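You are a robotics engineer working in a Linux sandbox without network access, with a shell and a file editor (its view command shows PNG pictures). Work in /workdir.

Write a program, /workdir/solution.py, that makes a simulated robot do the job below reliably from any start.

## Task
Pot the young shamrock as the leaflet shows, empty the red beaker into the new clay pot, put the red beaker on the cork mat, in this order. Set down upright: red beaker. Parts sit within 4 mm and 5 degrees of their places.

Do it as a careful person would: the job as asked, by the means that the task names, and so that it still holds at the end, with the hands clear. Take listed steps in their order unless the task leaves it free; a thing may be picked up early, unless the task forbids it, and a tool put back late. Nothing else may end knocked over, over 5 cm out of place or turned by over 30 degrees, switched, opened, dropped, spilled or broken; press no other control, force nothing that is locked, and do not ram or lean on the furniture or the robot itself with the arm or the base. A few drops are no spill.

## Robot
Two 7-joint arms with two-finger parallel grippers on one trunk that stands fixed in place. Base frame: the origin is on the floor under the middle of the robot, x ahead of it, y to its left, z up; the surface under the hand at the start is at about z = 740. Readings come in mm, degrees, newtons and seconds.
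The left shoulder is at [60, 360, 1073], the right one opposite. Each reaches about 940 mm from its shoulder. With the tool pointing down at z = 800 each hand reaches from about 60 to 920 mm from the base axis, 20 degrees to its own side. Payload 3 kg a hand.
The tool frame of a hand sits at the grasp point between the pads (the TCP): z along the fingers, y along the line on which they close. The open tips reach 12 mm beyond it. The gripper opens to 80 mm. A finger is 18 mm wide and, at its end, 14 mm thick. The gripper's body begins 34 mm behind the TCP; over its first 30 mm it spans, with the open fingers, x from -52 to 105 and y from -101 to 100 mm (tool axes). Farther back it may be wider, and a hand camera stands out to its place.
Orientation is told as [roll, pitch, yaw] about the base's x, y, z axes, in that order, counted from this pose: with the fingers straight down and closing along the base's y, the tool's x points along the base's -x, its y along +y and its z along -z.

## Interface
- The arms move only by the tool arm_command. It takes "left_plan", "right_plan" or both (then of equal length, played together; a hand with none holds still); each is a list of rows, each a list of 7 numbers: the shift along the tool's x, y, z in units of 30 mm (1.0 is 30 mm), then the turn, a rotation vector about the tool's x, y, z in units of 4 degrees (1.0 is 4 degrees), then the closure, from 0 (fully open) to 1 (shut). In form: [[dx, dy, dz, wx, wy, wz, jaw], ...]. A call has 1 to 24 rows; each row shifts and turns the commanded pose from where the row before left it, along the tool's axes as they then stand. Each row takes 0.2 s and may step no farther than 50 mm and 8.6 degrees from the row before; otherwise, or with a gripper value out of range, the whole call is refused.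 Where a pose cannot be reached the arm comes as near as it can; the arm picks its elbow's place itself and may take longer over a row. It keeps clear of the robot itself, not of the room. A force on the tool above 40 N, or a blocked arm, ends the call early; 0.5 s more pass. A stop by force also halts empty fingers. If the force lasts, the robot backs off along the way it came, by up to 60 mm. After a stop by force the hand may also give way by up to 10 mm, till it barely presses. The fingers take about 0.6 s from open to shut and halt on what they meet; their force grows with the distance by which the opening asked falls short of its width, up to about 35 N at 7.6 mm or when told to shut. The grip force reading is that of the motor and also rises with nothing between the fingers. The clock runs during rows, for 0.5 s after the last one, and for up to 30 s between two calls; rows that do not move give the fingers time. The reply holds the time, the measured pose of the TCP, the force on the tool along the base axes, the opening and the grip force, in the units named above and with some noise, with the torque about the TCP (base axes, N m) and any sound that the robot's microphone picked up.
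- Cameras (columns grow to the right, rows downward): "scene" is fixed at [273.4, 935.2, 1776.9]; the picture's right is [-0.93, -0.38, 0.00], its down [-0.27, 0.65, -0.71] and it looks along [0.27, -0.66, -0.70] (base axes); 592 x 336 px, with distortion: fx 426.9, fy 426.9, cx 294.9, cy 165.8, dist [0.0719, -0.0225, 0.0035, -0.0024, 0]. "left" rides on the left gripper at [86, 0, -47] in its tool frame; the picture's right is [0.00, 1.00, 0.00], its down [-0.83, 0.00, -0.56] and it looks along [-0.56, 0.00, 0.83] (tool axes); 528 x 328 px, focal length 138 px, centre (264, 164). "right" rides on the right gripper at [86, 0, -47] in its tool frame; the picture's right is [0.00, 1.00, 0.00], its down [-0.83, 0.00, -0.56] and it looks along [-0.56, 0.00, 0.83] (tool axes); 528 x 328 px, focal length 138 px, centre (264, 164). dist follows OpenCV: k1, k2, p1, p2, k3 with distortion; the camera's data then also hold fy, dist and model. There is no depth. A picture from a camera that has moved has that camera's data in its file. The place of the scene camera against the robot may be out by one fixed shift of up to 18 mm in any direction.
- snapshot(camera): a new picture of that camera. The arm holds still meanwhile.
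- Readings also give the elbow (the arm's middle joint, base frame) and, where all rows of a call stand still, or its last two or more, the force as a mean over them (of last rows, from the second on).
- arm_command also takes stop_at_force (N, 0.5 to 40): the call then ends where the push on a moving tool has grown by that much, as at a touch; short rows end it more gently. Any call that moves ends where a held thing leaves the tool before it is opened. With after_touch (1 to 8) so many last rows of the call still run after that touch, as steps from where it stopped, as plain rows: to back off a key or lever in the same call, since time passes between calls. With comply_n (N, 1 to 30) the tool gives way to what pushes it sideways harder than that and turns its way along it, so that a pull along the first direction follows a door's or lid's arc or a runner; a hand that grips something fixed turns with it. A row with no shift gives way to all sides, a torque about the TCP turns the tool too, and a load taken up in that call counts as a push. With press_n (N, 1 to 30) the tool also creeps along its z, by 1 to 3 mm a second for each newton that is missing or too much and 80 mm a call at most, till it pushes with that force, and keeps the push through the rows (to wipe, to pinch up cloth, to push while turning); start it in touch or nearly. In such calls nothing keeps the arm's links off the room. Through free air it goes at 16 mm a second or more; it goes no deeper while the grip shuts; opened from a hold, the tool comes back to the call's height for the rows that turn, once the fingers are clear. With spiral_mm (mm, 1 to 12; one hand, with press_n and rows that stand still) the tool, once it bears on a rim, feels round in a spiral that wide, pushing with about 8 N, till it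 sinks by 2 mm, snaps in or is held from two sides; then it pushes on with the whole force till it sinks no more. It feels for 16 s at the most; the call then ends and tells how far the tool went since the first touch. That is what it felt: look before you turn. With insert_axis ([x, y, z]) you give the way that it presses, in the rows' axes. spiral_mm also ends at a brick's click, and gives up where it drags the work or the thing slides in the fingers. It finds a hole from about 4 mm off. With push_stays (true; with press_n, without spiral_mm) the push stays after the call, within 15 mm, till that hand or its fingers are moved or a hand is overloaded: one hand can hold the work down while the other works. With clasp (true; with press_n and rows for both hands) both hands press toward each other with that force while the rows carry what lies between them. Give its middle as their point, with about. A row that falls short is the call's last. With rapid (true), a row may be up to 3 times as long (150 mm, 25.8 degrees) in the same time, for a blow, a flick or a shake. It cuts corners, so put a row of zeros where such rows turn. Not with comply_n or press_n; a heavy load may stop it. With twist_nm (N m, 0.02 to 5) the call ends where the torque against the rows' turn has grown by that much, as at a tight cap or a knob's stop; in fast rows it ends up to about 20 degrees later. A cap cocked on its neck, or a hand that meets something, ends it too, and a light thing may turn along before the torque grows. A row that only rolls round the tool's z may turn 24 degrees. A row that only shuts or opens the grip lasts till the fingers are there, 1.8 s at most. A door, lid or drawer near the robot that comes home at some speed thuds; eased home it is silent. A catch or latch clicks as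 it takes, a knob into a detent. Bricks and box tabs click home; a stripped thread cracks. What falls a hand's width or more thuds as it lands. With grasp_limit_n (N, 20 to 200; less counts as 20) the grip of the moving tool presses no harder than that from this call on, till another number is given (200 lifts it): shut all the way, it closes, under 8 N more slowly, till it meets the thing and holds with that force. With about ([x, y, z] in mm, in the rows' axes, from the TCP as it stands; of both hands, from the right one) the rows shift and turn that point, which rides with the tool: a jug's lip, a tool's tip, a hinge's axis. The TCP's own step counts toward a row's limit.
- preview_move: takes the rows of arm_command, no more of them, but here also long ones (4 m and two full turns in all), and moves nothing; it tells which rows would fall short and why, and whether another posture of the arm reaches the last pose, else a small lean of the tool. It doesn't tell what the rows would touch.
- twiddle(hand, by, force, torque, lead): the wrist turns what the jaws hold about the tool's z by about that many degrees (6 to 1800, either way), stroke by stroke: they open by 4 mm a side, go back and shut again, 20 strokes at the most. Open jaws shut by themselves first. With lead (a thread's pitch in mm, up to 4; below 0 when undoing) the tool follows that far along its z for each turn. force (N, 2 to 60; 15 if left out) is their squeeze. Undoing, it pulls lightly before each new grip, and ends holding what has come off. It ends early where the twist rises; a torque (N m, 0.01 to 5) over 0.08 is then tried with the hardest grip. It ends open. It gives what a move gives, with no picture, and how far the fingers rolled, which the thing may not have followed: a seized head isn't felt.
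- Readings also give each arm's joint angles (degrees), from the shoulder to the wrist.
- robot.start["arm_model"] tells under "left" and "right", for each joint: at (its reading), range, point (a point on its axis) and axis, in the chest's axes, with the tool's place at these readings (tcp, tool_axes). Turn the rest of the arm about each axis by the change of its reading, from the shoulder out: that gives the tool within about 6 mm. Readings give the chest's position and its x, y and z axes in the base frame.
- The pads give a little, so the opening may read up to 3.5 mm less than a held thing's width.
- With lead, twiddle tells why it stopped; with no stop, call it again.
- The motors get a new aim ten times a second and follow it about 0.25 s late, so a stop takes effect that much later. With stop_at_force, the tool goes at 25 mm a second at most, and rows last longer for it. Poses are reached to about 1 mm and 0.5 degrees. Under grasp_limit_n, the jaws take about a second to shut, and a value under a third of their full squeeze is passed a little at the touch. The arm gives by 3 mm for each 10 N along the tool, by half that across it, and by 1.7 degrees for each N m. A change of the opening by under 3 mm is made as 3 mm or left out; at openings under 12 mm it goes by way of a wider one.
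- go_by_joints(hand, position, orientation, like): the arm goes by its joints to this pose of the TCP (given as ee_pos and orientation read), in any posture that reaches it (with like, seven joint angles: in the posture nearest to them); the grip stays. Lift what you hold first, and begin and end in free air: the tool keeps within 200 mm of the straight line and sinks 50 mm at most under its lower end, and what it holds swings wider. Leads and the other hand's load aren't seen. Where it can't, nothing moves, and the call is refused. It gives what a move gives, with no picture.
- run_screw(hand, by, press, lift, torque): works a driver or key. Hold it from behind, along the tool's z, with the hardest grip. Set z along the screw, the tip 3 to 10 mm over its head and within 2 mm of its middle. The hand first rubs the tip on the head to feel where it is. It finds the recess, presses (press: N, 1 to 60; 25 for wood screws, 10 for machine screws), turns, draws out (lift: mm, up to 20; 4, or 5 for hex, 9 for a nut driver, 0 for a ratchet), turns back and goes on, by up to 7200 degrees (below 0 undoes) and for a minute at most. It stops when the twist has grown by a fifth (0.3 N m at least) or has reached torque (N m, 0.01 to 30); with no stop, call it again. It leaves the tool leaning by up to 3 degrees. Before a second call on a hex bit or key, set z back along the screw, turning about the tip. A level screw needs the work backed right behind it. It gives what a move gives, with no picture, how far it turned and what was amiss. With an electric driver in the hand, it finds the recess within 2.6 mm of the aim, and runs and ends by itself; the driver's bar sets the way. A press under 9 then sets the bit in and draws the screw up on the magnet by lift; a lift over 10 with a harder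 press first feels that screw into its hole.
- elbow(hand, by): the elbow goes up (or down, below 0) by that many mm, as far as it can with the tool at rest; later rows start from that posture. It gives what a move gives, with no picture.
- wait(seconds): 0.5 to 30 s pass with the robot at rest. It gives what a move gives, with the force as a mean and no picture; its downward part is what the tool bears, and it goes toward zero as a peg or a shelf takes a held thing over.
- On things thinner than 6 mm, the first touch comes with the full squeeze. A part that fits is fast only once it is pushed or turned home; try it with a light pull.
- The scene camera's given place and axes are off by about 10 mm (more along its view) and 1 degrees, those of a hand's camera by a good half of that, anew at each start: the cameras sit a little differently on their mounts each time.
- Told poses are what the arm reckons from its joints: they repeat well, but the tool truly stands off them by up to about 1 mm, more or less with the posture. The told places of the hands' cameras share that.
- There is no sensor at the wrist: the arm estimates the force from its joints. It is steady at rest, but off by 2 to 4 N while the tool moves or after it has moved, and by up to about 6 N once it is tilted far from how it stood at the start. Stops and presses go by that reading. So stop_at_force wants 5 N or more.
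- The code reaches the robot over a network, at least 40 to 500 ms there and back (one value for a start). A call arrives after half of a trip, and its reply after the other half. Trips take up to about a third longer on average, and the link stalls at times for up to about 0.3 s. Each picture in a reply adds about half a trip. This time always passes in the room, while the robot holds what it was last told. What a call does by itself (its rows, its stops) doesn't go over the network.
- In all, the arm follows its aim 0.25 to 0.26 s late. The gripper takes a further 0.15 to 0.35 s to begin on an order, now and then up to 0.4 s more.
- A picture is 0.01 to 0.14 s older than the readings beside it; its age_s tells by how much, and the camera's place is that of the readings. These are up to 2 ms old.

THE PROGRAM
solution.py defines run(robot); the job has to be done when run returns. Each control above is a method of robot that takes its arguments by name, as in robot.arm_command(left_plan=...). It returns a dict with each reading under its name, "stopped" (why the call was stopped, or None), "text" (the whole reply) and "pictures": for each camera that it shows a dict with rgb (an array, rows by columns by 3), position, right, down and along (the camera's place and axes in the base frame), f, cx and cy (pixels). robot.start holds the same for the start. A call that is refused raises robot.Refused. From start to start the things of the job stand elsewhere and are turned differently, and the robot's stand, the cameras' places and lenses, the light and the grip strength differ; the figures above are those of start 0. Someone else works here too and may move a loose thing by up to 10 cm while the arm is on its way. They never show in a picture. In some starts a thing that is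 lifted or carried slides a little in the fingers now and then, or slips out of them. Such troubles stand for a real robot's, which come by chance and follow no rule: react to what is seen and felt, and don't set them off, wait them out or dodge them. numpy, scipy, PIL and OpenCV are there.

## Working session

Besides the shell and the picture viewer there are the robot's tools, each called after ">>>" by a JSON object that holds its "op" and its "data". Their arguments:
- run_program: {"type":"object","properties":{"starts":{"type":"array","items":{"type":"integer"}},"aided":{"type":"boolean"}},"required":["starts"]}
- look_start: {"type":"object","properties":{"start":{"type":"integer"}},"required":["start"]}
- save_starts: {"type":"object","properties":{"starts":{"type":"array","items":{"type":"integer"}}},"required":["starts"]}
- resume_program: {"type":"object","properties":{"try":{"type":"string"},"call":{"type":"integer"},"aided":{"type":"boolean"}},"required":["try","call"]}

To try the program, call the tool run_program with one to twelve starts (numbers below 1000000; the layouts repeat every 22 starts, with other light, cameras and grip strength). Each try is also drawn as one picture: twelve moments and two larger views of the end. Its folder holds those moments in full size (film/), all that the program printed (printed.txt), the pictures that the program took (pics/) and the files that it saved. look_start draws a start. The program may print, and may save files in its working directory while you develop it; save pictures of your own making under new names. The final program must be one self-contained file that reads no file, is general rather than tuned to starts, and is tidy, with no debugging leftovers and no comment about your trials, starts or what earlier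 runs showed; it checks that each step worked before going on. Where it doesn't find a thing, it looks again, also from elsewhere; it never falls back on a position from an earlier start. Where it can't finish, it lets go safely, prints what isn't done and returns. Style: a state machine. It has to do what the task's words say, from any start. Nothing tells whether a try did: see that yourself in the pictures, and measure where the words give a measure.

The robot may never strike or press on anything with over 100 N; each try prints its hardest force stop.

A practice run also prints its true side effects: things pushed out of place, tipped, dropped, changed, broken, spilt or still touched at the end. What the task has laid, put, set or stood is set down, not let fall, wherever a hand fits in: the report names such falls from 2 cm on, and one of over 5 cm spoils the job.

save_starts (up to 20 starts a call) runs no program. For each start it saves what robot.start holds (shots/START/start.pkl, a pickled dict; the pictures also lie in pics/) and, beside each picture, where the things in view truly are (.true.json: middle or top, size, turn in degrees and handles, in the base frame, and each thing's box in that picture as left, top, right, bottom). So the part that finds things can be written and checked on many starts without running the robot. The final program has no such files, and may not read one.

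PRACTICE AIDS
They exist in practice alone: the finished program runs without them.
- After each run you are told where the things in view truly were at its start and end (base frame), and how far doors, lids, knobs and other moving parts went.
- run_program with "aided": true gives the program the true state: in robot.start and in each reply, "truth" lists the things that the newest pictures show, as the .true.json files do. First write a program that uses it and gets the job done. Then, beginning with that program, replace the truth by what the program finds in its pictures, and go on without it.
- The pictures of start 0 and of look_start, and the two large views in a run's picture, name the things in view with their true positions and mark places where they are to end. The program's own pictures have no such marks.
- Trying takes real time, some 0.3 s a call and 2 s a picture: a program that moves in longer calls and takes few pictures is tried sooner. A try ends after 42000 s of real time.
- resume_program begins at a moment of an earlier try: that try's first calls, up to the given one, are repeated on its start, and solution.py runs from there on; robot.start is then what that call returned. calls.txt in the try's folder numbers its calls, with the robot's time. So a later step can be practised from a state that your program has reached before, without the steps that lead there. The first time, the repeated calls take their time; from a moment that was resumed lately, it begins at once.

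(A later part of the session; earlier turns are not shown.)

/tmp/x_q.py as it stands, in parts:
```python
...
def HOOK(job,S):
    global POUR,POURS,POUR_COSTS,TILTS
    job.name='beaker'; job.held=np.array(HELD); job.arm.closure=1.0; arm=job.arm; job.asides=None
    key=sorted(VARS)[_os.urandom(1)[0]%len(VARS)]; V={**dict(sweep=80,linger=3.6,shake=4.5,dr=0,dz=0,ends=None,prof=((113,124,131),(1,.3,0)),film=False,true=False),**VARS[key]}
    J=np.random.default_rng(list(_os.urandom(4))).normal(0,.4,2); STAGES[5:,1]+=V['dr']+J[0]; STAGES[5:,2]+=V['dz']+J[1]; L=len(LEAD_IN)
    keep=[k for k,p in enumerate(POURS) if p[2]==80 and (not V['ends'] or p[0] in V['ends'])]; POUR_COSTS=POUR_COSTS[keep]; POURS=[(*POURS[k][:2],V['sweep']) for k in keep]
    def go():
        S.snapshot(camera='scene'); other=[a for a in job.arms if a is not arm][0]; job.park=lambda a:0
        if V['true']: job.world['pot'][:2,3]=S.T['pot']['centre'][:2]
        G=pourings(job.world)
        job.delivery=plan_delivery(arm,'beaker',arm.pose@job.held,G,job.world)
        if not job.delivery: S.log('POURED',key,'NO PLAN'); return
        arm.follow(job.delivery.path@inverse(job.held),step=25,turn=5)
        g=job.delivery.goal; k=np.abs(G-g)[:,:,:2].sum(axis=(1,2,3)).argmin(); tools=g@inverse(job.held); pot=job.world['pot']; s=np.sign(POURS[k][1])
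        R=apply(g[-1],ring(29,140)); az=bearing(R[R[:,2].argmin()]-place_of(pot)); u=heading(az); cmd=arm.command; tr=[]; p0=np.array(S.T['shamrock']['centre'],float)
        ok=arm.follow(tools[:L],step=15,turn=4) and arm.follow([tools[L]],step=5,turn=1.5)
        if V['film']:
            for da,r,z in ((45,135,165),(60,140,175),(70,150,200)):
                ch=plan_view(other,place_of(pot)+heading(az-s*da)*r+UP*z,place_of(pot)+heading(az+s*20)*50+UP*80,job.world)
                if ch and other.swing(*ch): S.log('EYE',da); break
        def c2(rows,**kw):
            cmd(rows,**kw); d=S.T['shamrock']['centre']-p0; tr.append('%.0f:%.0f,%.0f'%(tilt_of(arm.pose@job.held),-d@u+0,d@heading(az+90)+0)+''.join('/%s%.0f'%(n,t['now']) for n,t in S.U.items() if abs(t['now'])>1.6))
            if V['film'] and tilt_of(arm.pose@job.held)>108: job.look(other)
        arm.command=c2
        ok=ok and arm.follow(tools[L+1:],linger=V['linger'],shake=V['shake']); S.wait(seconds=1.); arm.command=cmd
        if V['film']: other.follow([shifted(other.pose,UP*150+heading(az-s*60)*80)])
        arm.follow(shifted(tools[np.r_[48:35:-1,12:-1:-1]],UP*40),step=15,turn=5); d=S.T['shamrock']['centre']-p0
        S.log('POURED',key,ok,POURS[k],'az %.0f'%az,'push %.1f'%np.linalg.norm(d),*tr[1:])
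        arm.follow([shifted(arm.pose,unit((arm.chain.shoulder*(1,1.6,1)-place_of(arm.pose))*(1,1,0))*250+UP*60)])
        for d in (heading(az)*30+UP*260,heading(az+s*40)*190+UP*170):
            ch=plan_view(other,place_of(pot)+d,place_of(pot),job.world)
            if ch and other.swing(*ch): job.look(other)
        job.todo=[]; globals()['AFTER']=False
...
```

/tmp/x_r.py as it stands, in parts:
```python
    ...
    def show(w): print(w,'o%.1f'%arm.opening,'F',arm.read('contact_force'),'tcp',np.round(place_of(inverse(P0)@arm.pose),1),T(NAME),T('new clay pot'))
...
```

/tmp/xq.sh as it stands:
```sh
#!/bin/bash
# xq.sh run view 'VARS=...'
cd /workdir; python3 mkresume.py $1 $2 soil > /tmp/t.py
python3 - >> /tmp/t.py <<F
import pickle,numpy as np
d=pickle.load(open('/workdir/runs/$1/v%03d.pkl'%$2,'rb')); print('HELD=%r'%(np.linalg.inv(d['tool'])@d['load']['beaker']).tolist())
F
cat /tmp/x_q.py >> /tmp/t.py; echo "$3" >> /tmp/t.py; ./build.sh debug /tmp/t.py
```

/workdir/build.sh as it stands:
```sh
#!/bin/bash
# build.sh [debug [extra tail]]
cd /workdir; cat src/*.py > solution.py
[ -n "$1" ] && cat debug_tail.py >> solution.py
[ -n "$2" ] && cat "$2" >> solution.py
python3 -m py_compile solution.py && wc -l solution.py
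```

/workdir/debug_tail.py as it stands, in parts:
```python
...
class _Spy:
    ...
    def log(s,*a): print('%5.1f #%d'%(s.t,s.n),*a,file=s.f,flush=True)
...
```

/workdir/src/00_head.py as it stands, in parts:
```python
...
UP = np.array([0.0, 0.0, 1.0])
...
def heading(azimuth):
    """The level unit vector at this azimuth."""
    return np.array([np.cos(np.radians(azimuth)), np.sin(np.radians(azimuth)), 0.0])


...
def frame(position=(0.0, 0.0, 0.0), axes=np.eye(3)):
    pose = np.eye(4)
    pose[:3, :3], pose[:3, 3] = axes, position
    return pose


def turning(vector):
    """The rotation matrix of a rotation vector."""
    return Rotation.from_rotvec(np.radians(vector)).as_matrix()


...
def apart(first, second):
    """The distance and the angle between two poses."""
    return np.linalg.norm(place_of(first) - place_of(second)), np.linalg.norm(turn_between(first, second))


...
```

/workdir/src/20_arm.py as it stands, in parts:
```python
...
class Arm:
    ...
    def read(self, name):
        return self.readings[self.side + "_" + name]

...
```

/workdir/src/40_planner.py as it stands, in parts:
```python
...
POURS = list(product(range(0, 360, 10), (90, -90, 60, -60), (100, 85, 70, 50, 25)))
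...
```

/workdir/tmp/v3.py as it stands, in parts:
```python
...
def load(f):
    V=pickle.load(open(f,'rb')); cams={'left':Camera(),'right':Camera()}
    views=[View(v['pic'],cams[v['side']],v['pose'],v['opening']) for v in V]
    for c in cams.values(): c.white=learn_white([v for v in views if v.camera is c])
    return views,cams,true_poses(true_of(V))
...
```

```bash
cd /workdir; cat debug_tail.py; cat mkresume.py; cat /tmp/q1.py; cat /tmp/film.py; cat /tmp/pl1.py
```

```text
import pickle as _pk, traceback as _tb, time as _time
_NAMES={'wooden pot stand':'stand','yellow name label':'label','glazed saucer':'saucer','new clay pot':'pot','drainage disc':'drainage disc','coir disc':'coir disc','young shamrock':'shamrock','red beaker':'beaker','cork mat':'mat','little label block':'block','leaflet':'leaflet'}
class _Spy:
    def __init__(s,r):
        s.r=r; s.start=r.start; s.Refused=r.Refused; s.T={}; s.U={}; s.t=0; s.job=None; s.f=open('log.txt','w'); s.n=0; s.views=0; s.take(r.start,'start',{})
    def log(s,*a): print('%5.1f #%d'%(s.t,s.n),*a,file=s.f,flush=True)
    def take(s,rep,what,kw):
        s.t=rep.get('time_s',s.t); j=s.job
        if rep.get('stopped'): s.log('   STOP',what,str(rep['stopped'])[:90])
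        txt=rep.get('text','')
        for line in txt.split('\n'):
            if any(w in line.lower() for w in ('sound','heard','short','spiral','felt')): s.log('   TEXT',line[:5],line[line.find('can:')+4:][:110] if 'can:' in line else line[:160],np.round(rep.get(j.arm.side+'_joint angles',0)) if j and j.arm else '')
        for t in rep.get('truth') or []:
            k=_NAMES.get(t['name'])
            if 'tuft' in t['name']: s.U[t['name'][:3]]=t
            if not k or 'centre' not in t: continue
            o=s.T.get(k); s.T[k]=t
            if o and j and not (j.name==k and j.arm and j.arm.closure==1):
                d=np.subtract(t['centre'],o['centre'])
                if np.linalg.norm(d[:2])>2.5: s.log('   MOVED',k,o['centre'],d,'yaw',t['yaw']-o['yaw'],'tilt',t['tilt'],what,'tcp',np.round(place_of(j.arm.pose)-o['centre']) if j.arm else '', '->',np.round(np.subtract(rep.get(j.arm.side+'_ee_pos',(0,0,0)),o['centre'])) if j.arm else '')
    def __getattr__(s,n):
        f=getattr(s.r,n)
        def g(**k):
            s.n+=1
            try: rep=f(**k)
            except s.Refused as e: s.log('   REFUSED',n,str(e)[:150]); raise
            s.take(rep,n,k); return rep
        return g
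    def err(s,k,P):
        t=s.T.get(k)
        if not t or P is None: return '?'
        h={'shamrock':23,'leaflet':0}.get(k,SHAPES[k].height/2); d=apply(P,UP[None]*h)[0]-t['centre']
        per={'stand':360,'mat':90,'label':360,'shamrock':360}.get(k)
        return 'e(%.1f,%.1f,%.1f'%tuple(d)+(' y%.0f'%((yaw_of(P)-t['yaw']+per/2)%per-per/2) if per else '')+(' t%.0f/%d'%(tilt_of(P),t['tilt']) if t['tilt'] or tilt_of(P)>.5 else '')+')'
    def miss(s,k):
        if k not in s.T or 'stand' not in s.T: return ''
        b=s.T['mat' if k=='beaker' else 'stand']; t=s.T[k]; P=upright(*b['centre'][:2],740,b['yaw'])@SEATS.get(k,np.eye(4))
        return 'TRUEMISS (%.1f,%.1f) z%d tilt%d'%(*((t['centre']-place_of(P))@P[:3,:3])[:2],t['foot_top_z'][0],t['tilt'])
def run(robot):
    S=_Spy(robot); job=S.job=Job(S); G=globals(); last={}
    def wrapf(n):
        f=G[n]
        def g(*a,**k):
            r=f(*a,**k); last[n]=r; return r
        G[n]=g
    for n in ('fit','fit_foliage','search','measure','fit_holes'): wrapf(n)
    def F(k,w='measure'):
        r=last.get('fit',{}).get(k) if w=='fit' else last.get(w); return 's%.2f/%d %s'%(r.support,r.count,S.err(k,r.pose)) if r else ''
    def wrap(n,after):
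        f=getattr(job,n)
        def g(*a,**k):
            t0=_time.process_time(); r=f(*a,**k); m=after(r,*a)
            if m is not None: S.log(n,m,'(%.0fs cpu)'%(_time.process_time()-t0) if n=='choose' else '')
            return r
        g.__name__=n; setattr(job,n,g)
    def looked(v,arm):
        S.views+=1
        if SAVE: _pk.dump(dict(rgb=v.rgb.astype(np.uint8),told=v.told,f=v.focal,c=v.centre,tool=v.tool,opening=v.opening,joints=arm.joints,load=dict(v.load),mount=v.camera.mount,white=v.camera.white,side=arm.side,world=dict(job.world),truth=dict(S.T)),open('v%03d.pkl'%S.views,'wb'))
    wrap('look',looked)
    nm=lambda r:getattr(r,'__name__',r)
    wrap('survey',lambda r:' '.join(k[:4]+S.err(k,p) for k,p in job.world.items() if k!='leaflet')+' mounts %s'%[np.round(place_of(c.mount),1).tolist() for c in job.cameras.values()])
    wrap('choose',lambda r:r and '== %s: %s %s grip%d cost%.0f %s'%(job.todo[0],job.name,job.arm.side,[np.allclose(g.tool,job.transfer.grip) for g in HANDLING[job.name].grips].index(True),job.transfer.cost,'' if job.asides is None else 'ASIDE %s'%np.round(place_of(job.asides[0,0]))))
    for n in ('approach','carry','divert','pour','recover'): wrap(n,lambda r:'-> '+nm(r) if nm(r) in('recover','divert','choose') else None)
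    def slid():
        t=S.T.get(job.name); n=inverse(job.transfer.grip); h={'shamrock':23}.get(job.name,SHAPES[job.name].height/2)
        return np.round(apply(inverse(job.arm.pose),np.array([t['centre']]))[0]-apply(n,UP[None]*h)[0],1) if t else ''
    wrap('grasp',lambda r:'open %.1f -> %s intool %s'%(job.arm.opening,nm(r),slid()))
    wrap('set_down',lambda r:'-> %s goal z%.0f %s'%(nm(r),job.delivery.goal[0,2,3],S.miss(job.name)))
    wrap('judge',lambda r:job.name and '%s %s todo %d %s'%(job.name,S.miss(job.name),len(job.todo),job.flaws or ''))
    wrap('confirm',lambda r,k,v:'v%d %s %s %s'%(S.views,k,r,F(k))) 
    wrap('weigh_up',lambda r,v:'v%d %s o%.1f prior%s %s'%(S.views,r,v.opening,S.err(job.name,v.load[job.name]),F(job.name)))
    wrap('examine',lambda r,k,*a:'v%d %s %s '%(S.views,k,bool(r))+('%.2f %s'%(last['fit_foliage'].support,S.err(k,last['fit_foliage'].pose)) if k=='shamrock' and 'fit_foliage' in last else F(k)))
    wrap('find',lambda r,k,*a:None if r and job.ground is None else 'v%d %s %s %.2f %s'%(S.views,k,r,last['search'][1],F(k,'fit_holes' if k[0]=='d' else 'fit')))
    wrap('seek',lambda r,k:'v%d %s %s %s'%(S.views,k,bool(r),S.err(k,job.world.get(k))))
    wrap('watch',lambda r,v:'v%d doubted %s'%(S.views,job.doubted) if job.doubted else None)
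    wrap('travel',lambda r,*a:None if r else 'FAILED')
    pour=job.pour
    def poured():
        G_=pourings(job.world); k_=np.abs(G_-job.delivery.goal)[:,:,:2].sum(axis=(1,2,3)).argmin(); R=apply(job.delivery.goal[-1],ring(29,140)); az=bearing(R[R[:,2].argmin()]-place_of(job.world['pot'])); S.log('POUR',POURS[k_],'az %.0f plant-rel %.0f'%(az,(az-S.T['shamrock']['yaw'])%360),S.err('pot',job.world['pot']),S.err('beaker',job.arm.pose@job.held),S.miss('shamrock')); return pour()
    job.pour=poured
    rel=job.release
    def release():
        k=job.name
        if not job.holding() or not job.delivery: return rel()
        cen=lambda:np.array(S.T[k]['centre'],float)
        g=place_of(job.delivery.goal[0])+UP*{'shamrock':23}.get(k,SHAPES[k].height/2); a=cen(); t=S.T[k]['tilt']; o=job.arm.opening; P=job.arm.pose; rel(); b=cen()
        y=unit((job.delivery.goal[0] if k in DISCS else P)[:3,1]*(1,1,0))*(-1 if k in DISCS else 1); ax=np.column_stack([np.cross(UP,y),y,UP])
        S.log('REL',k[:4],'g%d'%[np.allclose(x.tool,job.transfer.grip) for x in HANDLING[k].grips].index(True),'o%.1f t%d'%(o,t),*np.round((a-g)@ax,1),'>',*np.round((b-g)@ax,1))
    job.release=release
    HOOK(job,S)
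    try: job.run()
    except Exception: S.log(_tb.format_exc()); print(_tb.format_exc()[-300:])
    if not job.todo and AFTER:
        pot=place_of(job.world['pot'])
        for d in ((0,0,290),(-110,-90,250),(-110,90,250)): job.look_from(pot+d,pot+UP*40)
        job.park(job.arm)
    S.log('END todo',job.todo,job.flaws,' '.join(k[:4]+' '+S.miss(k)[9:] for k in list(SEATS)+['beaker']))
SAVE=AFTER=True
def HOOK(job,S): pass
# mkresume.py run view first_todo -> prints tail that restores the job's state
import sys,pickle,glob,lib0
run,i,first=sys.argv[1],int(sys.argv[2]),sys.argv[3]; cams={}
for k in range(1,i+1):
    d=pickle.load(open('/workdir/runs/%s/v%03d.pkl'%(run,k),'rb')); cams[d['side']]=(d['mount'],d['white'])
    if k==11: g=d['world']
for k in range(i+1,200):
    if all(c[1] is not None for c in cams.values()): break
    e=pickle.load(open('/workdir/runs/%s/v%03d.pkl'%(run,k),'rb'))
    if cams[e['side']][1] is None: cams[e['side']]=(e['mount'],e['white'])
st=dict(cams={k:(m.tolist(),w.tolist()) for k,(m,w) in cams.items()},world={k:p.tolist() for k,p in d['world'].items()},g={k:p.tolist() for k,p in g.items()},side=d['side'],truth=d['truth'])
print('STATE=%r\nFIRST=%r\nMODEL=%r'%(st,first,lib0.MODEL))
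print('''
_J=Job.__init__
def _init(self,robot):
    robot.start.setdefault('arm_model',MODEL); robot.start.setdefault('chest position',[0,0,1072.9]); robot.start.setdefault('chest axes',np.eye(3).tolist())
    _J(self,robot); robot.T.update(STATE['truth'])
    if 'left_ee_pos' not in self.readings: self.readings.update(robot.wait(seconds=.5))
    for a in self.arms:
        self.cameras[a].mount,self.cameras[a].white=map(np.array,STATE['cams'][a.side])
        if a.side==STATE['side']: self.arm=a
    self.world=World({k:np.array(p) for k,p in STATE['world'].items()}); self.todo=self.todo[self.todo.index(FIRST):]
    self.ground=cv2.convexHull(np.vstack([apply(np.array(p),SHAPES[n].skin)[:,:2] for n,p in STATE['g'].items()]).astype(np.float32))
    self.survey=lambda:self.choose
Job.__init__=_init
''')
import sys,re,glob,pickle,numpy as np
for pre in sys.argv[1:]:
  for d in sorted(glob.glob('/workdir/runs/%s*'%pre)):
    try: L=open(d+'/log.txt').read()
    except: continue
    m=re.search(r'POUR \((\S+), (\S+), (\S+)\) az (\S+) .*TRUEMISS \((\S+),(\S+)\)',L); e=re.search(r'END .*',L)
    if not m or not e: continue
    M={k:np.array([float(a),float(b)]) for k,a,b in re.findall(r'(\w+) \((\S+),(\S+)\)',e[0])}
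    T=pickle.load(open(sorted(glob.glob(d+'/v*.pkl'))[-1],'rb'))['truth']; a=np.radians(float(m[4])-T['stand']['yaw']); u=np.array([np.cos(a),np.sin(a)]); v=np.array([-u[1],u[0]])*np.sign(float(m[2]))
    b=np.array([float(m[5]),float(m[6])]); s=M['sham']-b; n=np.linalg.norm
    print(d[14:].ljust(12),m[1].rjust(3),m[2].rjust(3),m[3],'az',m[4].rjust(4),'push %4.1f %4.1f'%(-s@u,s@v),'| before %.1f after %.1f rel.pot %.1f |'%(n(b),n(M['sham']),n(M['sham']-M['pot'])),' '.join('%s %.1f'%(k,n(M[k])) for k in ('sauc','pot','drai','coir','labe','beak')))
exec(open('/workdir/show.py').read().split("if __name__")[0])
run=sys.argv[1]; ims=[]; w=int(sys.argv[2])
for f in sorted(glob.glob('/workdir/runs/%s/v*.pkl'%run)):
    v=vload(run,f[-7:-4]); P=place_of(v.world['pot']); c=np.clip(v.project(P[None]+UP*80+unit((v.eye-P)*(1,1,0))*20)[0],w,(528-w,328-w)).astype(int)
    ims.append(cv2.resize(np.clip((v.rgb/255)**.6*255,0,255).astype(np.uint8)[c[1]-w:c[1]+w,c[0]-w:c[0]+w][::-1,::-1],(340,340),interpolation=cv2.INTER_CUBIC))
save('/workdir/tmp/a.png',sheet(ims,4))
exec(open('/tmp/pl.py').read())
for n in map(int,sys.argv[1:]):
    W=full(n); arms=arms_of(n); G=ground_of(W); s='%d '%n; t0=time.time()
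    if not workable(arms,W,W['stand']):
        T=plan_stand(arms,W,G)
        if T: g=T.goals[0,0]; s+='STAND %s %.0fmm %.0fdeg '%(T.arm.side[0],*apart(g,W['stand'])); W['stand']=g
        else: s+='STAND NONE '
        s+='(%.0fs) '%(time.time()-t0)
    todo=list(SEATS)+['soil','beaker']
    for i,name in enumerate(todo):
        t0=time.time(); thing='beaker' if name=='soil' else name
        goal=W['stand']@SEATS[name] if name in SEATS else shifted(W['mat'],UP*5.6)
        goals=pourings(W) if name=='soil' else seatings(name,goal)
        s+=name[:4]+':'
        for _ in range(6):
            T=plan_step(arms,thing,goals,W,G,[k for k in todo[i:][::-1] if k not in('soil','label')])
            if not T: s+='NONE'; break
            gi=[k for k,g in enumerate(HANDLING[T.name].grips) if np.allclose(g.tool,T.grip)]
            s+='%s%d=%.0f'%(T.arm.side[0],gi[0],T.cost)
            if T.goals is goals:
                if name=='soil':
                    c,q,_=assess_goals(T.arm,'beaker',goals,T.grip,W); c+=posture_change(q,T.joints)
                    k=next(k for k in np.argsort(c) if deliver(T.arm,T.joints,'beaker',T.start,goals[k],T.grip,W)); s+=str(POURS[k]).replace(' ','')
                break
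            W[T.name]=T.goals[0,0]; s+='[%s>%d,%d]'%(T.name[:2],*place_of(W[T.name])[:2])
        s+=' '+('(%.0fs) '%(time.time()-t0) if time.time()-t0>8 else '')
        if name!='soil': W[name]=goal
    print(s,flush=True)
```

```bash
cd /workdir; python3 - <<'E'
s=open('/tmp/x_q.py').read()
s=s.replace("dict(sweep=80,","dict(sweep=85,").replace("if p[2]==80 and","if p[2]==V['sweep'] and").replace("POURS=[(*POURS[k][:2],V['sweep']) for k in keep]","POURS=[POURS[k] for k in keep]")
open('/tmp/x_q.py','w').write(s)
E
/tmp/xq.sh 087_start8 72 'VARS=dict(d=dict(film=True,sweep=70))'
```

```text
1758 solution.py
```

>>> {"op": "resume_program", "data": {"try": "087_start8", "call": 222, "aided": true}}

```text
start 8: the program ran to its end; ended at 453 s after 17 calls; force stops 0; side effects: rp beaker is still touched; picture: runs/101_start8/film.png
truly, at the start (base frame, mm): wooden pot stand middle [644.0, -73.0, 750.0], turned -92.0 degrees; yellow name label middle [609.0, -264.0, 769.0], turned -98.0 degrees; glazed saucer middle [855.0, 298.0, 753.0], turned -52.0 degrees; new clay pot middle [633.0, 181.0, 783.0], turned 176.0 degrees; drainage disc middle [805.0, 76.0, 746.0], turned 131.0 degrees; coir disc middle [857.0, -25.0, 747.0], turned -115.0 degrees; young shamrock middle [901.0, -130.0, 763.0], turned -116.0 degrees; red beaker middle [705.0, -257.0, 810.0], turned -72.0 degrees; cork mat top [732.0, -480.0, 745.0], turned -73.0 degrees; little label block middle [609.0, -264.0, 750.0], turned -98.0 degrees
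truly, at the end (base frame, mm): wooden pot stand middle [644.0, -73.0, 750.0], turned -92.0 degrees; yellow name label middle [557.0, -71.0, 769.0], turned -92.0 degrees; glazed saucer middle [659.0, -74.0, 759.0], turned -110.0 degrees; new clay pot middle [660.0, -73.0, 795.0], turned 174.0 degrees; young shamrock middle [662.0, -75.0, 807.0], turned -105.0 degrees; red beaker middle [542.0, -289.0, 1031.0], turned -90.0 degrees; cork mat top [732.0, -480.0, 745.0], turned -73.0 degrees; fifth young leaf tuft middle [637.0, -84.0, 878.0], turned to -0.3 degrees (shut -45.0, open 60.0); first young leaf tuft middle [663.0, -105.0, 873.0], turned to 0.6 degrees (shut -45.0, open 60.0); fourth young leaf tuft middle [645.0, -55.0, 880.0], turned to -0.5 degrees (shut -45.0, open 60.0); second young leaf tuft middle [689.0, -82.0, 878.0], turned to -0.2 degrees (shut -45.0, open 60.0); third young leaf tuft middle [675.0, -53.0, 882.0], turned to 0.6 degrees (shut -45.0, open 60.0); little label block middle [609.0, -264.0, 750.0], turned -98.0 degrees; cork mat middle [732.0, -480.0, 743.0], turned -73.0 degrees; leaflet middle [1070.0, -76.0, 873.0], turned -93.0 degrees
truly, parts that move: second young leaf tuft turns from -45 (shut) to 60 (open) degrees: -0.7 at the start, -0.7 to -0.2 on the way, -0.2 at the end; first young leaf tuft turns from -45 (shut) to 60 (open) degrees: 0.7 at the start, 0.6 to 0.7 on the way, 0.6 at the end; third young leaf tuft turns from -45 (shut) to 60 (open) degrees: 0.5 at the start, 0.5 to 0.6 on the way, 0.6 at the end; fifth young leaf tuft turns from -45 (shut) to 60 (open) degrees: -0.3 at the start, -0.3 to -0.3 on the way, -0.3 at the end; fourth young leaf tuft turns from -45 (shut) to 60 (open) degrees: -0.7 at the start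, -0.7 to -0.5 on the way, -0.5 at the end
```

```bash
cd /workdir; cat runs/101_start8/log.txt | cut -c1-300; python3 /tmp/film.py 101_start8 95
```

```text
421.9 #5 EYE 70
448.4 #14 POURED d False (130, -60, 70) az 25 push 1.0 117:1,0
452.8 #17 END todo [] [] sauc (0.5,-1.0) z746 tilt0 pot (-0.6,-0.0) z752 tilt0 drai (0.3,3.0) z759 tilt0 coir (1.3,3.1) z771 tilt0 sham (1.4,2.1) z784 tilt0 labe (1.0,0.5) z747 tilt0 beak (-238.2,-125.9) z960 tilt1
```

View /workdir/tmp/a.png

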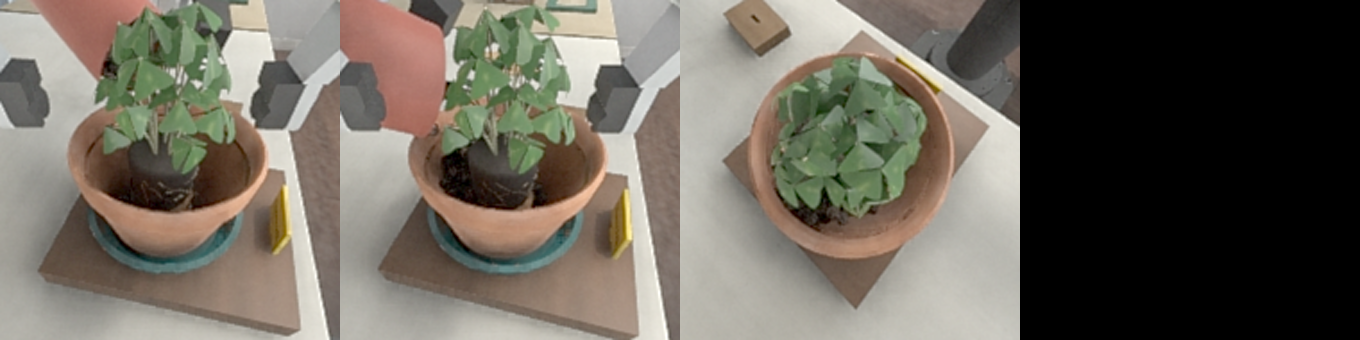

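```bash
cd /workdir; tail -20 runs/101_start8/calls.txt | cut -c1-260; ls runs/101_start8; python3 - <<'E'
exec(open('/workdir/show.py').read().split("if __name__")[0])
for f in sorted(glob.glob('/workdir/runs/101_start8/v*.pkl')):
    d=pickle.load(open(f,'rb')); print(f[-8:],d['side'],np.round(np.degrees(d['joints'])),{k:np.round(p[:3,3]) for k,p in d['load'].items()}, d['truth']['beaker'])
E
```

```text
220 400.8 s arm_command
221 400.9 s snapshot
222 404.8 s arm_command
223 404.8 s snapshot
224 410.5 s arm_command
225 415.5 s arm_command
226 419.0 s arm_command
227 421.9 s go_by_joints
228 427.2 s arm_command
229 427.3 s snapshot
230 432.7 s arm_command
231 432.7 s snapshot
232 434.3 s wait
233 436.5 s arm_command
234 440.5 s arm_command
235 444.4 s arm_command
236 448.4 s arm_command
237 451.2 s arm_command
238 452.8 s go_by_joints
239 452.9 s snapshot
calls.txt
film
film.png
log.txt
pics
printed.txt
solution.py
v001.pkl
v002.pkl
v003.pkl
v001.pkl left [ 27.  38.   6.  89.  -4.  54. -46.] {} {'name': 'red beaker', 'centre': [746.0, -143.0, 905.0], 'size': [60.0, 58.0, 140.0], 'yaw': -136.0, 'tilt': 116, 'foot_top_z': [839.0, 972.0]}
v002.pkl left [ 27.  36.   5.  92.  -4.  51. -44.] {} {'name': 'red beaker', 'centre': [759.0, -26.0, 908.0], 'size': [60.0, 58.0, 140.0], 'yaw': -79.0, 'tilt': 117, 'foot_top_z': [839.0, 978.0]}
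v003.pkl left [ 38.  40.   5.  79. -20.  60. -88.] {} {'name': 'red beaker', 'centre': [542.0, -289.0, 1031.0], 'size': [60.0, 58.0, 140.0], 'yaw': -90.0, 'tilt': 1, 'foot_top_z': [960.0, 1101.0]}
```

```bash
cd /workdir; python3 - <<'E'
s=open('/tmp/x_q.py').read()
s=s.replace("            cmd(rows,**kw); d=","            E=arm.pose\n            for r_ in rows: E=E@frame(np.multiply(r_[:3],30),turning(np.multiply(r_[3:6],4)))\n            cmd(rows,**kw); S.log('CALL',len(rows),np.round(apart(E,arm.pose),1),np.round(np.degrees(arm.joints)),np.round(arm.read('contact_force')),arm.readings['text'][:400].replace('\\n','|') if apart(E,arm.pose)[0]>3 else ''); d=")
open('/tmp/x_q.py','w').write(s)
E
/tmp/xq.sh 087_start8 72 'VARS=dict(d=dict(film=True,sweep=70))'
```

```text
1760 solution.py
```

>>> {"op": "resume_program", "data": {"try": "087_start8", "call": 222, "aided": true}}

```text
start 8: the program ran to its end; ended at 453 s after 17 calls; force stops 0; side effects: rp beaker is still touched; picture: runs/102_start8/film.png
truly, at the start (base frame, mm): wooden pot stand middle [644.0, -73.0, 750.0], turned -92.0 degrees; yellow name label middle [609.0, -264.0, 769.0], turned -98.0 degrees; glazed saucer middle [855.0, 298.0, 753.0], turned -52.0 degrees; new clay pot middle [633.0, 181.0, 783.0], turned 176.0 degrees; drainage disc middle [805.0, 76.0, 746.0], turned 131.0 degrees; coir disc middle [857.0, -25.0, 747.0], turned -115.0 degrees; young shamrock middle [901.0, -130.0, 763.0], turned -116.0 degrees; red beaker middle [705.0, -257.0, 810.0], turned -72.0 degrees; cork mat top [732.0, -480.0, 745.0], turned -73.0 degrees; little label block middle [609.0, -264.0, 750.0], turned -98.0 degrees
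truly, at the end (base frame, mm): wooden pot stand middle [644.0, -73.0, 750.0], turned -92.0 degrees; yellow name label middle [557.0, -71.0, 769.0], turned -92.0 degrees; glazed saucer middle [659.0, -74.0, 759.0], turned -110.0 degrees; new clay pot middle [660.0, -73.0, 795.0], turned 174.0 degrees; young shamrock middle [662.0, -75.0, 807.0], turned -105.0 degrees; red beaker middle [543.0, -289.0, 1032.0], turned -90.0 degrees; cork mat top [732.0, -480.0, 745.0], turned -73.0 degrees; fifth young leaf tuft middle [636.0, -85.0, 878.0], turned to -0.3 degrees (shut -45.0, open 60.0); first young leaf tuft middle [663.0, -105.0, 873.0], turned to 0.6 degrees (shut -45.0, open 60.0); fourth young leaf tuft middle [645.0, -55.0, 880.0], turned to -0.5 degrees (shut -45.0, open 60.0); second young leaf tuft middle [689.0, -82.0, 878.0], turned to 0.1 degrees (shut -45.0, open 60.0); third young leaf tuft middle [675.0, -53.0, 882.0], turned to 0.6 degrees (shut -45.0, open 60.0); little label block middle [609.0, -264.0, 750.0], turned -98.0 degrees; cork mat middle [732.0, -480.0, 743.0], turned -73.0 degrees; leaflet middle [1070.0, -76.0, 873.0], turned -93.0 degrees
truly, parts that move: second young leaf tuft turns from -45 (shut) to 60 (open) degrees: -0.7 at the start, -0.7 to 0.1 on the way, 0.1 at the end; first young leaf tuft turns from -45 (shut) to 60 (open) degrees: 0.7 at the start, 0.6 to 0.7 on the way, 0.6 at the end; third young leaf tuft turns from -45 (shut) to 60 (open) degrees: 0.5 at the start, 0.5 to 0.6 on the way, 0.6 at the end; fifth young leaf tuft turns from -45 (shut) to 60 (open) degrees: -0.3 at the start, -0.3 to -0.3 on the way, -0.3 at the end; fourth young leaf tuft turns from -45 (shut) to 60 (open) degrees: -0.7 at the start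, -0.7 to -0.5 on the way, -0.5 at the end
```

```bash
cd /workdir; cat runs/102_start8/log.txt | cut -c1-600
```

```text
421.9 #5 EYE 70
427.3 #6 CALL 24 [0.8 0.4] [ -3.  37.  14. 107. 124.  49. -91.] [ 0.  4. -2.] 
432.8 #8 CALL 24 [13.6  1.3] [  9.  67.   6.  48.  60.  84. -58.] [ 20. -11.  -4.] time_s: 432.8|left_ee_pos: [655.7, -4.9, 902.9]|left_orientation: [1.0, -1.1, -77.7]|left_contact_force: [-20.3, 13.4, 1.2]|left_wrist_torque: [-0.49, -0.96, 1.16]|left_opening: 80.0|left_grasp_force: 0.1|left_joint angles: [26.7, 36.1, 5.7, 92.2, -4.2, 50.4, -43.8]|left_elbow: [281.9, 239.0, 1280.0]|right_ee_pos: [769.5, -22.0, 916.3]|right_orientation: [62.3, -29.7, 33.5]|right_contact_force: [2
448.5 #14 POURED d False (130, -60, 70) az 25 push 1.0 118:1,0
452.9 #17 END todo [] [] sauc (0.5,-1.0) z746 tilt0 pot (-0.6,-0.0) z752 tilt0 drai (0.3,3.0) z759 tilt0 coir (1.4,2.1) z771 tilt0 sham (1.4,2.1) z784 tilt0 labe (1.0,0.5) z747 tilt0 beak (-237.9,-124.9) z962 tilt1
```

```bash
cd /workdir; /tmp/xq.sh 087_start8 72 'VARS=dict(d=dict(sweep=70))'
```

```text
1760 solution.py
```

>>> {"op": "resume_program", "data": {"try": "087_start8", "call": 222, "aided": true}}

```text
start 8: the program ran to its end; ended at 474 s after 17 calls; force stops 0; side effects: rp beaker is still touched; picture: runs/103_start8/film.png
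truly, at the start (base frame, mm): wooden pot stand middle [644.0, -73.0, 750.0], turned -92.0 degrees; yellow name label middle [609.0, -264.0, 769.0], turned -98.0 degrees; glazed saucer middle [855.0, 298.0, 753.0], turned -52.0 degrees; new clay pot middle [633.0, 181.0, 783.0], turned 176.0 degrees; drainage disc middle [805.0, 76.0, 746.0], turned 131.0 degrees; coir disc middle [857.0, -25.0, 747.0], turned -115.0 degrees; young shamrock middle [901.0, -130.0, 763.0], turned -116.0 degrees; red beaker middle [705.0, -257.0, 810.0], turned -72.0 degrees; cork mat top [732.0, -480.0, 745.0], turned -73.0 degrees; little label block middle [609.0, -264.0, 750.0], turned -98.0 degrees
truly, at the end (base frame, mm): wooden pot stand middle [644.0, -73.0, 750.0], turned -92.0 degrees; yellow name label middle [557.0, -71.0, 769.0], turned -92.0 degrees; glazed saucer middle [659.0, -74.0, 759.0], turned -110.0 degrees; new clay pot middle [660.0, -73.0, 795.0], turned 174.0 degrees; young shamrock middle [661.0, -75.0, 807.0], turned -104.0 degrees; red beaker middle [542.0, -287.0, 1031.0], turned -90.0 degrees; cork mat top [732.0, -480.0, 745.0], turned -73.0 degrees; first young leaf tuft middle [662.0, -104.0, 873.0], turned to 0.5 degrees (shut -45.0, open 60.0); fifth young leaf tuft middle [636.0, -84.0, 878.0], turned to -0.3 degrees (shut -45.0, open 60.0); second young leaf tuft middle [688.0, -81.0, 878.0], turned to -0.7 degrees (shut -45.0, open 60.0); fourth young leaf tuft middle [644.0, -54.0, 880.0], turned to -0.4 degrees (shut -45.0, open 60.0); third young leaf tuft middle [674.0, -52.0, 882.0], turned to 0.4 degrees (shut -45.0, open 60.0); little label block middle [609.0, -264.0, 750.0], turned -98.0 degrees; cork mat middle [732.0, -480.0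, 743.0], turned -73.0 degrees; leaflet middle [1070.0, -76.0, 873.0], turned -93.0 degrees
truly, parts that move: second young leaf tuft turns from -45 (shut) to 60 (open) degrees: -0.7 at the start, -0.7 to -0.7 on the way, -0.7 at the end; first young leaf tuft turns from -45 (shut) to 60 (open) degrees: 0.7 at the start, 0.5 to 0.7 on the way, 0.5 at the end; third young leaf tuft turns from -45 (shut) to 60 (open) degrees: 0.5 at the start, 0.4 to 0.5 on the way, 0.4 at the end; fifth young leaf tuft turns from -45 (shut) to 60 (open) degrees: -0.3 at the start, -0.3 to -0.3 on the way, -0.3 at the end; fourth young leaf tuft turns from -45 (shut) to 60 (open) degrees: -0.7 at the start, -0.7 to -0.4 on the way, -0.4 at the end
```

```bash
cd /workdir; cat runs/103_start8/log.txt | cut -c1-300;  python3 /tmp/film.py 103_start8 80
```

```text
424.5 #5 CALL 24 [1.6 0.2] [ -3.  36.  14. 107. 125.  49. -92.] [ 1.  3. -3.] 
429.8 #6 CALL 24 [0.6 0.4] [ 10.  67.   6.  48.  60.  84. -58.] [-0.  3. -3.] 
435.2 #7 CALL 24 [1.5 0.4] [ -4.  35.  16. 109. 127.  49. -99.] [ 2.  4. -2.] 
440.6 #8 CALL 24 [1.2 0.3] [  9.  63.   8.  56.  61.  82. -64.] [ 0.  3. -2.] 
445.9 #9 CALL 24 [1.2 0.4] [  -7.   34.   19.  110.  128.   49. -105.] [ 2.  6. -3.] 
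451.3 #10 CALL 24 [0.6 0.3] [  7.  59.  11.  62.  62.  79. -71.] [-2.  3. -1.] 
456.7 #11 CALL 24 [0.5 0.3] [  4.  54.  12.  70.  68.  78. -85.] [ 1.  4. -2.] 
468.5 #14 POURED d True (130, -60, 70) az 25 push 2.0 117:1,0 120:1,0 122:1,0 125:1,0 128:2,1 140:2,1
474.4 #17 END todo [] [] sauc (0.5,-1.0) z746 tilt0 pot (-0.6,-0.0) z752 tilt0 drai (0.3,3.0) z759 tilt0 coir (1.3,3.1) z771 tilt0 sham (1.4,1.1) z784 tilt0 labe (1.0,0.5) z747 tilt0 beak (-240.1,-125.3) z961 tilt1
```

View /workdir/tmp/a.png

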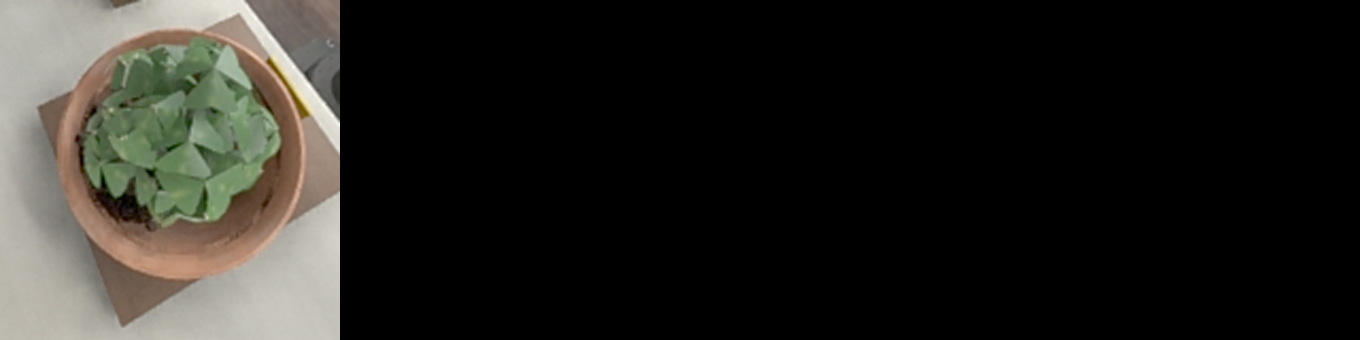

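```bash
cd /workdir; python3 - <<'E'
s=open('/tmp/x_q.py').read()
s=s.replace("for d in (heading(az)*30+UP*260,heading(az+s*40)*190+UP*170):","for d in (heading(az)*30+UP*260,heading(az+s*40)*100+UP*190,heading(az+s*110)*130+UP*190,heading(az-s*40)*130+UP*190):")
s=s.replace("S.log('CALL'","apart(E,arm.pose)[0]>2.5 and S.log('CALL'")
open('/tmp/x_q.py','w').write(s)
E
/tmp/xq.sh 087_start8 72 'VARS=dict(d=dict(sweep=70))'
```

```text
1760 solution.py
```

>>> {"op": "resume_program", "data": {"try": "087_start8", "call": 222, "aided": true}}

```text
start 8: the program ran to its end; ended at 476 s after 19 calls; force stops 0; side effects: rp beaker is still touched; something was spilt; picture: runs/104_start8/film.png
truly, at the start (base frame, mm): wooden pot stand middle [644.0, -73.0, 750.0], turned -92.0 degrees; yellow name label middle [609.0, -264.0, 769.0], turned -98.0 degrees; glazed saucer middle [855.0, 298.0, 753.0], turned -52.0 degrees; new clay pot middle [633.0, 181.0, 783.0], turned 176.0 degrees; drainage disc middle [805.0, 76.0, 746.0], turned 131.0 degrees; coir disc middle [857.0, -25.0, 747.0], turned -115.0 degrees; young shamrock middle [901.0, -130.0, 763.0], turned -116.0 degrees; red beaker middle [705.0, -257.0, 810.0], turned -72.0 degrees; cork mat top [732.0, -480.0, 745.0], turned -73.0 degrees; little label block middle [609.0, -264.0, 750.0], turned -98.0 degrees
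truly, at the end (base frame, mm): wooden pot stand middle [644.0, -73.0, 750.0], turned -92.0 degrees; yellow name label middle [557.0, -71.0, 769.0], turned -92.0 degrees; glazed saucer middle [659.0, -74.0, 759.0], turned -110.0 degrees; new clay pot middle [660.0, -73.0, 795.0], turned 174.0 degrees; coir disc middle [662.0, -74.0, 777.0], turned 164.0 degrees; young shamrock middle [661.0, -74.0, 807.0], turned -105.0 degrees; red beaker middle [542.0, -287.0, 1030.0], turned -90.0 degrees; cork mat top [732.0, -480.0, 745.0], turned -73.0 degrees; third young leaf tuft middle [675.0, -52.0, 882.0], turned to 0.5 degrees (shut -45.0, open 60.0); fourth young leaf tuft middle [645.0, -54.0, 880.0], turned to -0.4 degrees (shut -45.0, open 60.0); second young leaf tuft middle [687.0, -81.0, 878.0], turned to -0.6 degrees (shut -45.0, open 60.0); fifth young leaf tuft middle [636.0, -83.0, 878.0], turned to -0.3 degrees (shut -45.0, open 60.0); first young leaf tuft middle [662.0, -104.0, 873.0], turned to 0.5 degrees (shut -45.0, open 60.0); little label block middle [609.0, -264.0, 750.0], turned -98.0 degrees; cork mat middle [732.0, -480.0, 743.0], turned -73.0 degrees; leaflet middle [1070.0, -76.0, 873.0], turned -93.0 degrees
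truly, parts that move: second young leaf tuft turns from -45 (shut) to 60 (open) degrees: -0.7 at the start, -0.7 to -0.6 on the way, -0.6 at the end; first young leaf tuft turns from -45 (shut) to 60 (open) degrees: 0.7 at the start, 0.5 to 0.7 on the way, 0.5 at the end; third young leaf tuft turns from -45 (shut) to 60 (open) degrees: 0.5 at the start, 0.5 to 0.5 on the way, 0.5 at the end; fifth young leaf tuft turns from -45 (shut) to 60 (open) degrees: -0.3 at the start, -0.3 to -0.3 on the way, -0.3 at the end; fourth young leaf tuft turns from -45 (shut) to 60 (open) degrees: -0.7 at the start, -0.7 to -0.4 on the way, -0.4 at the end
```

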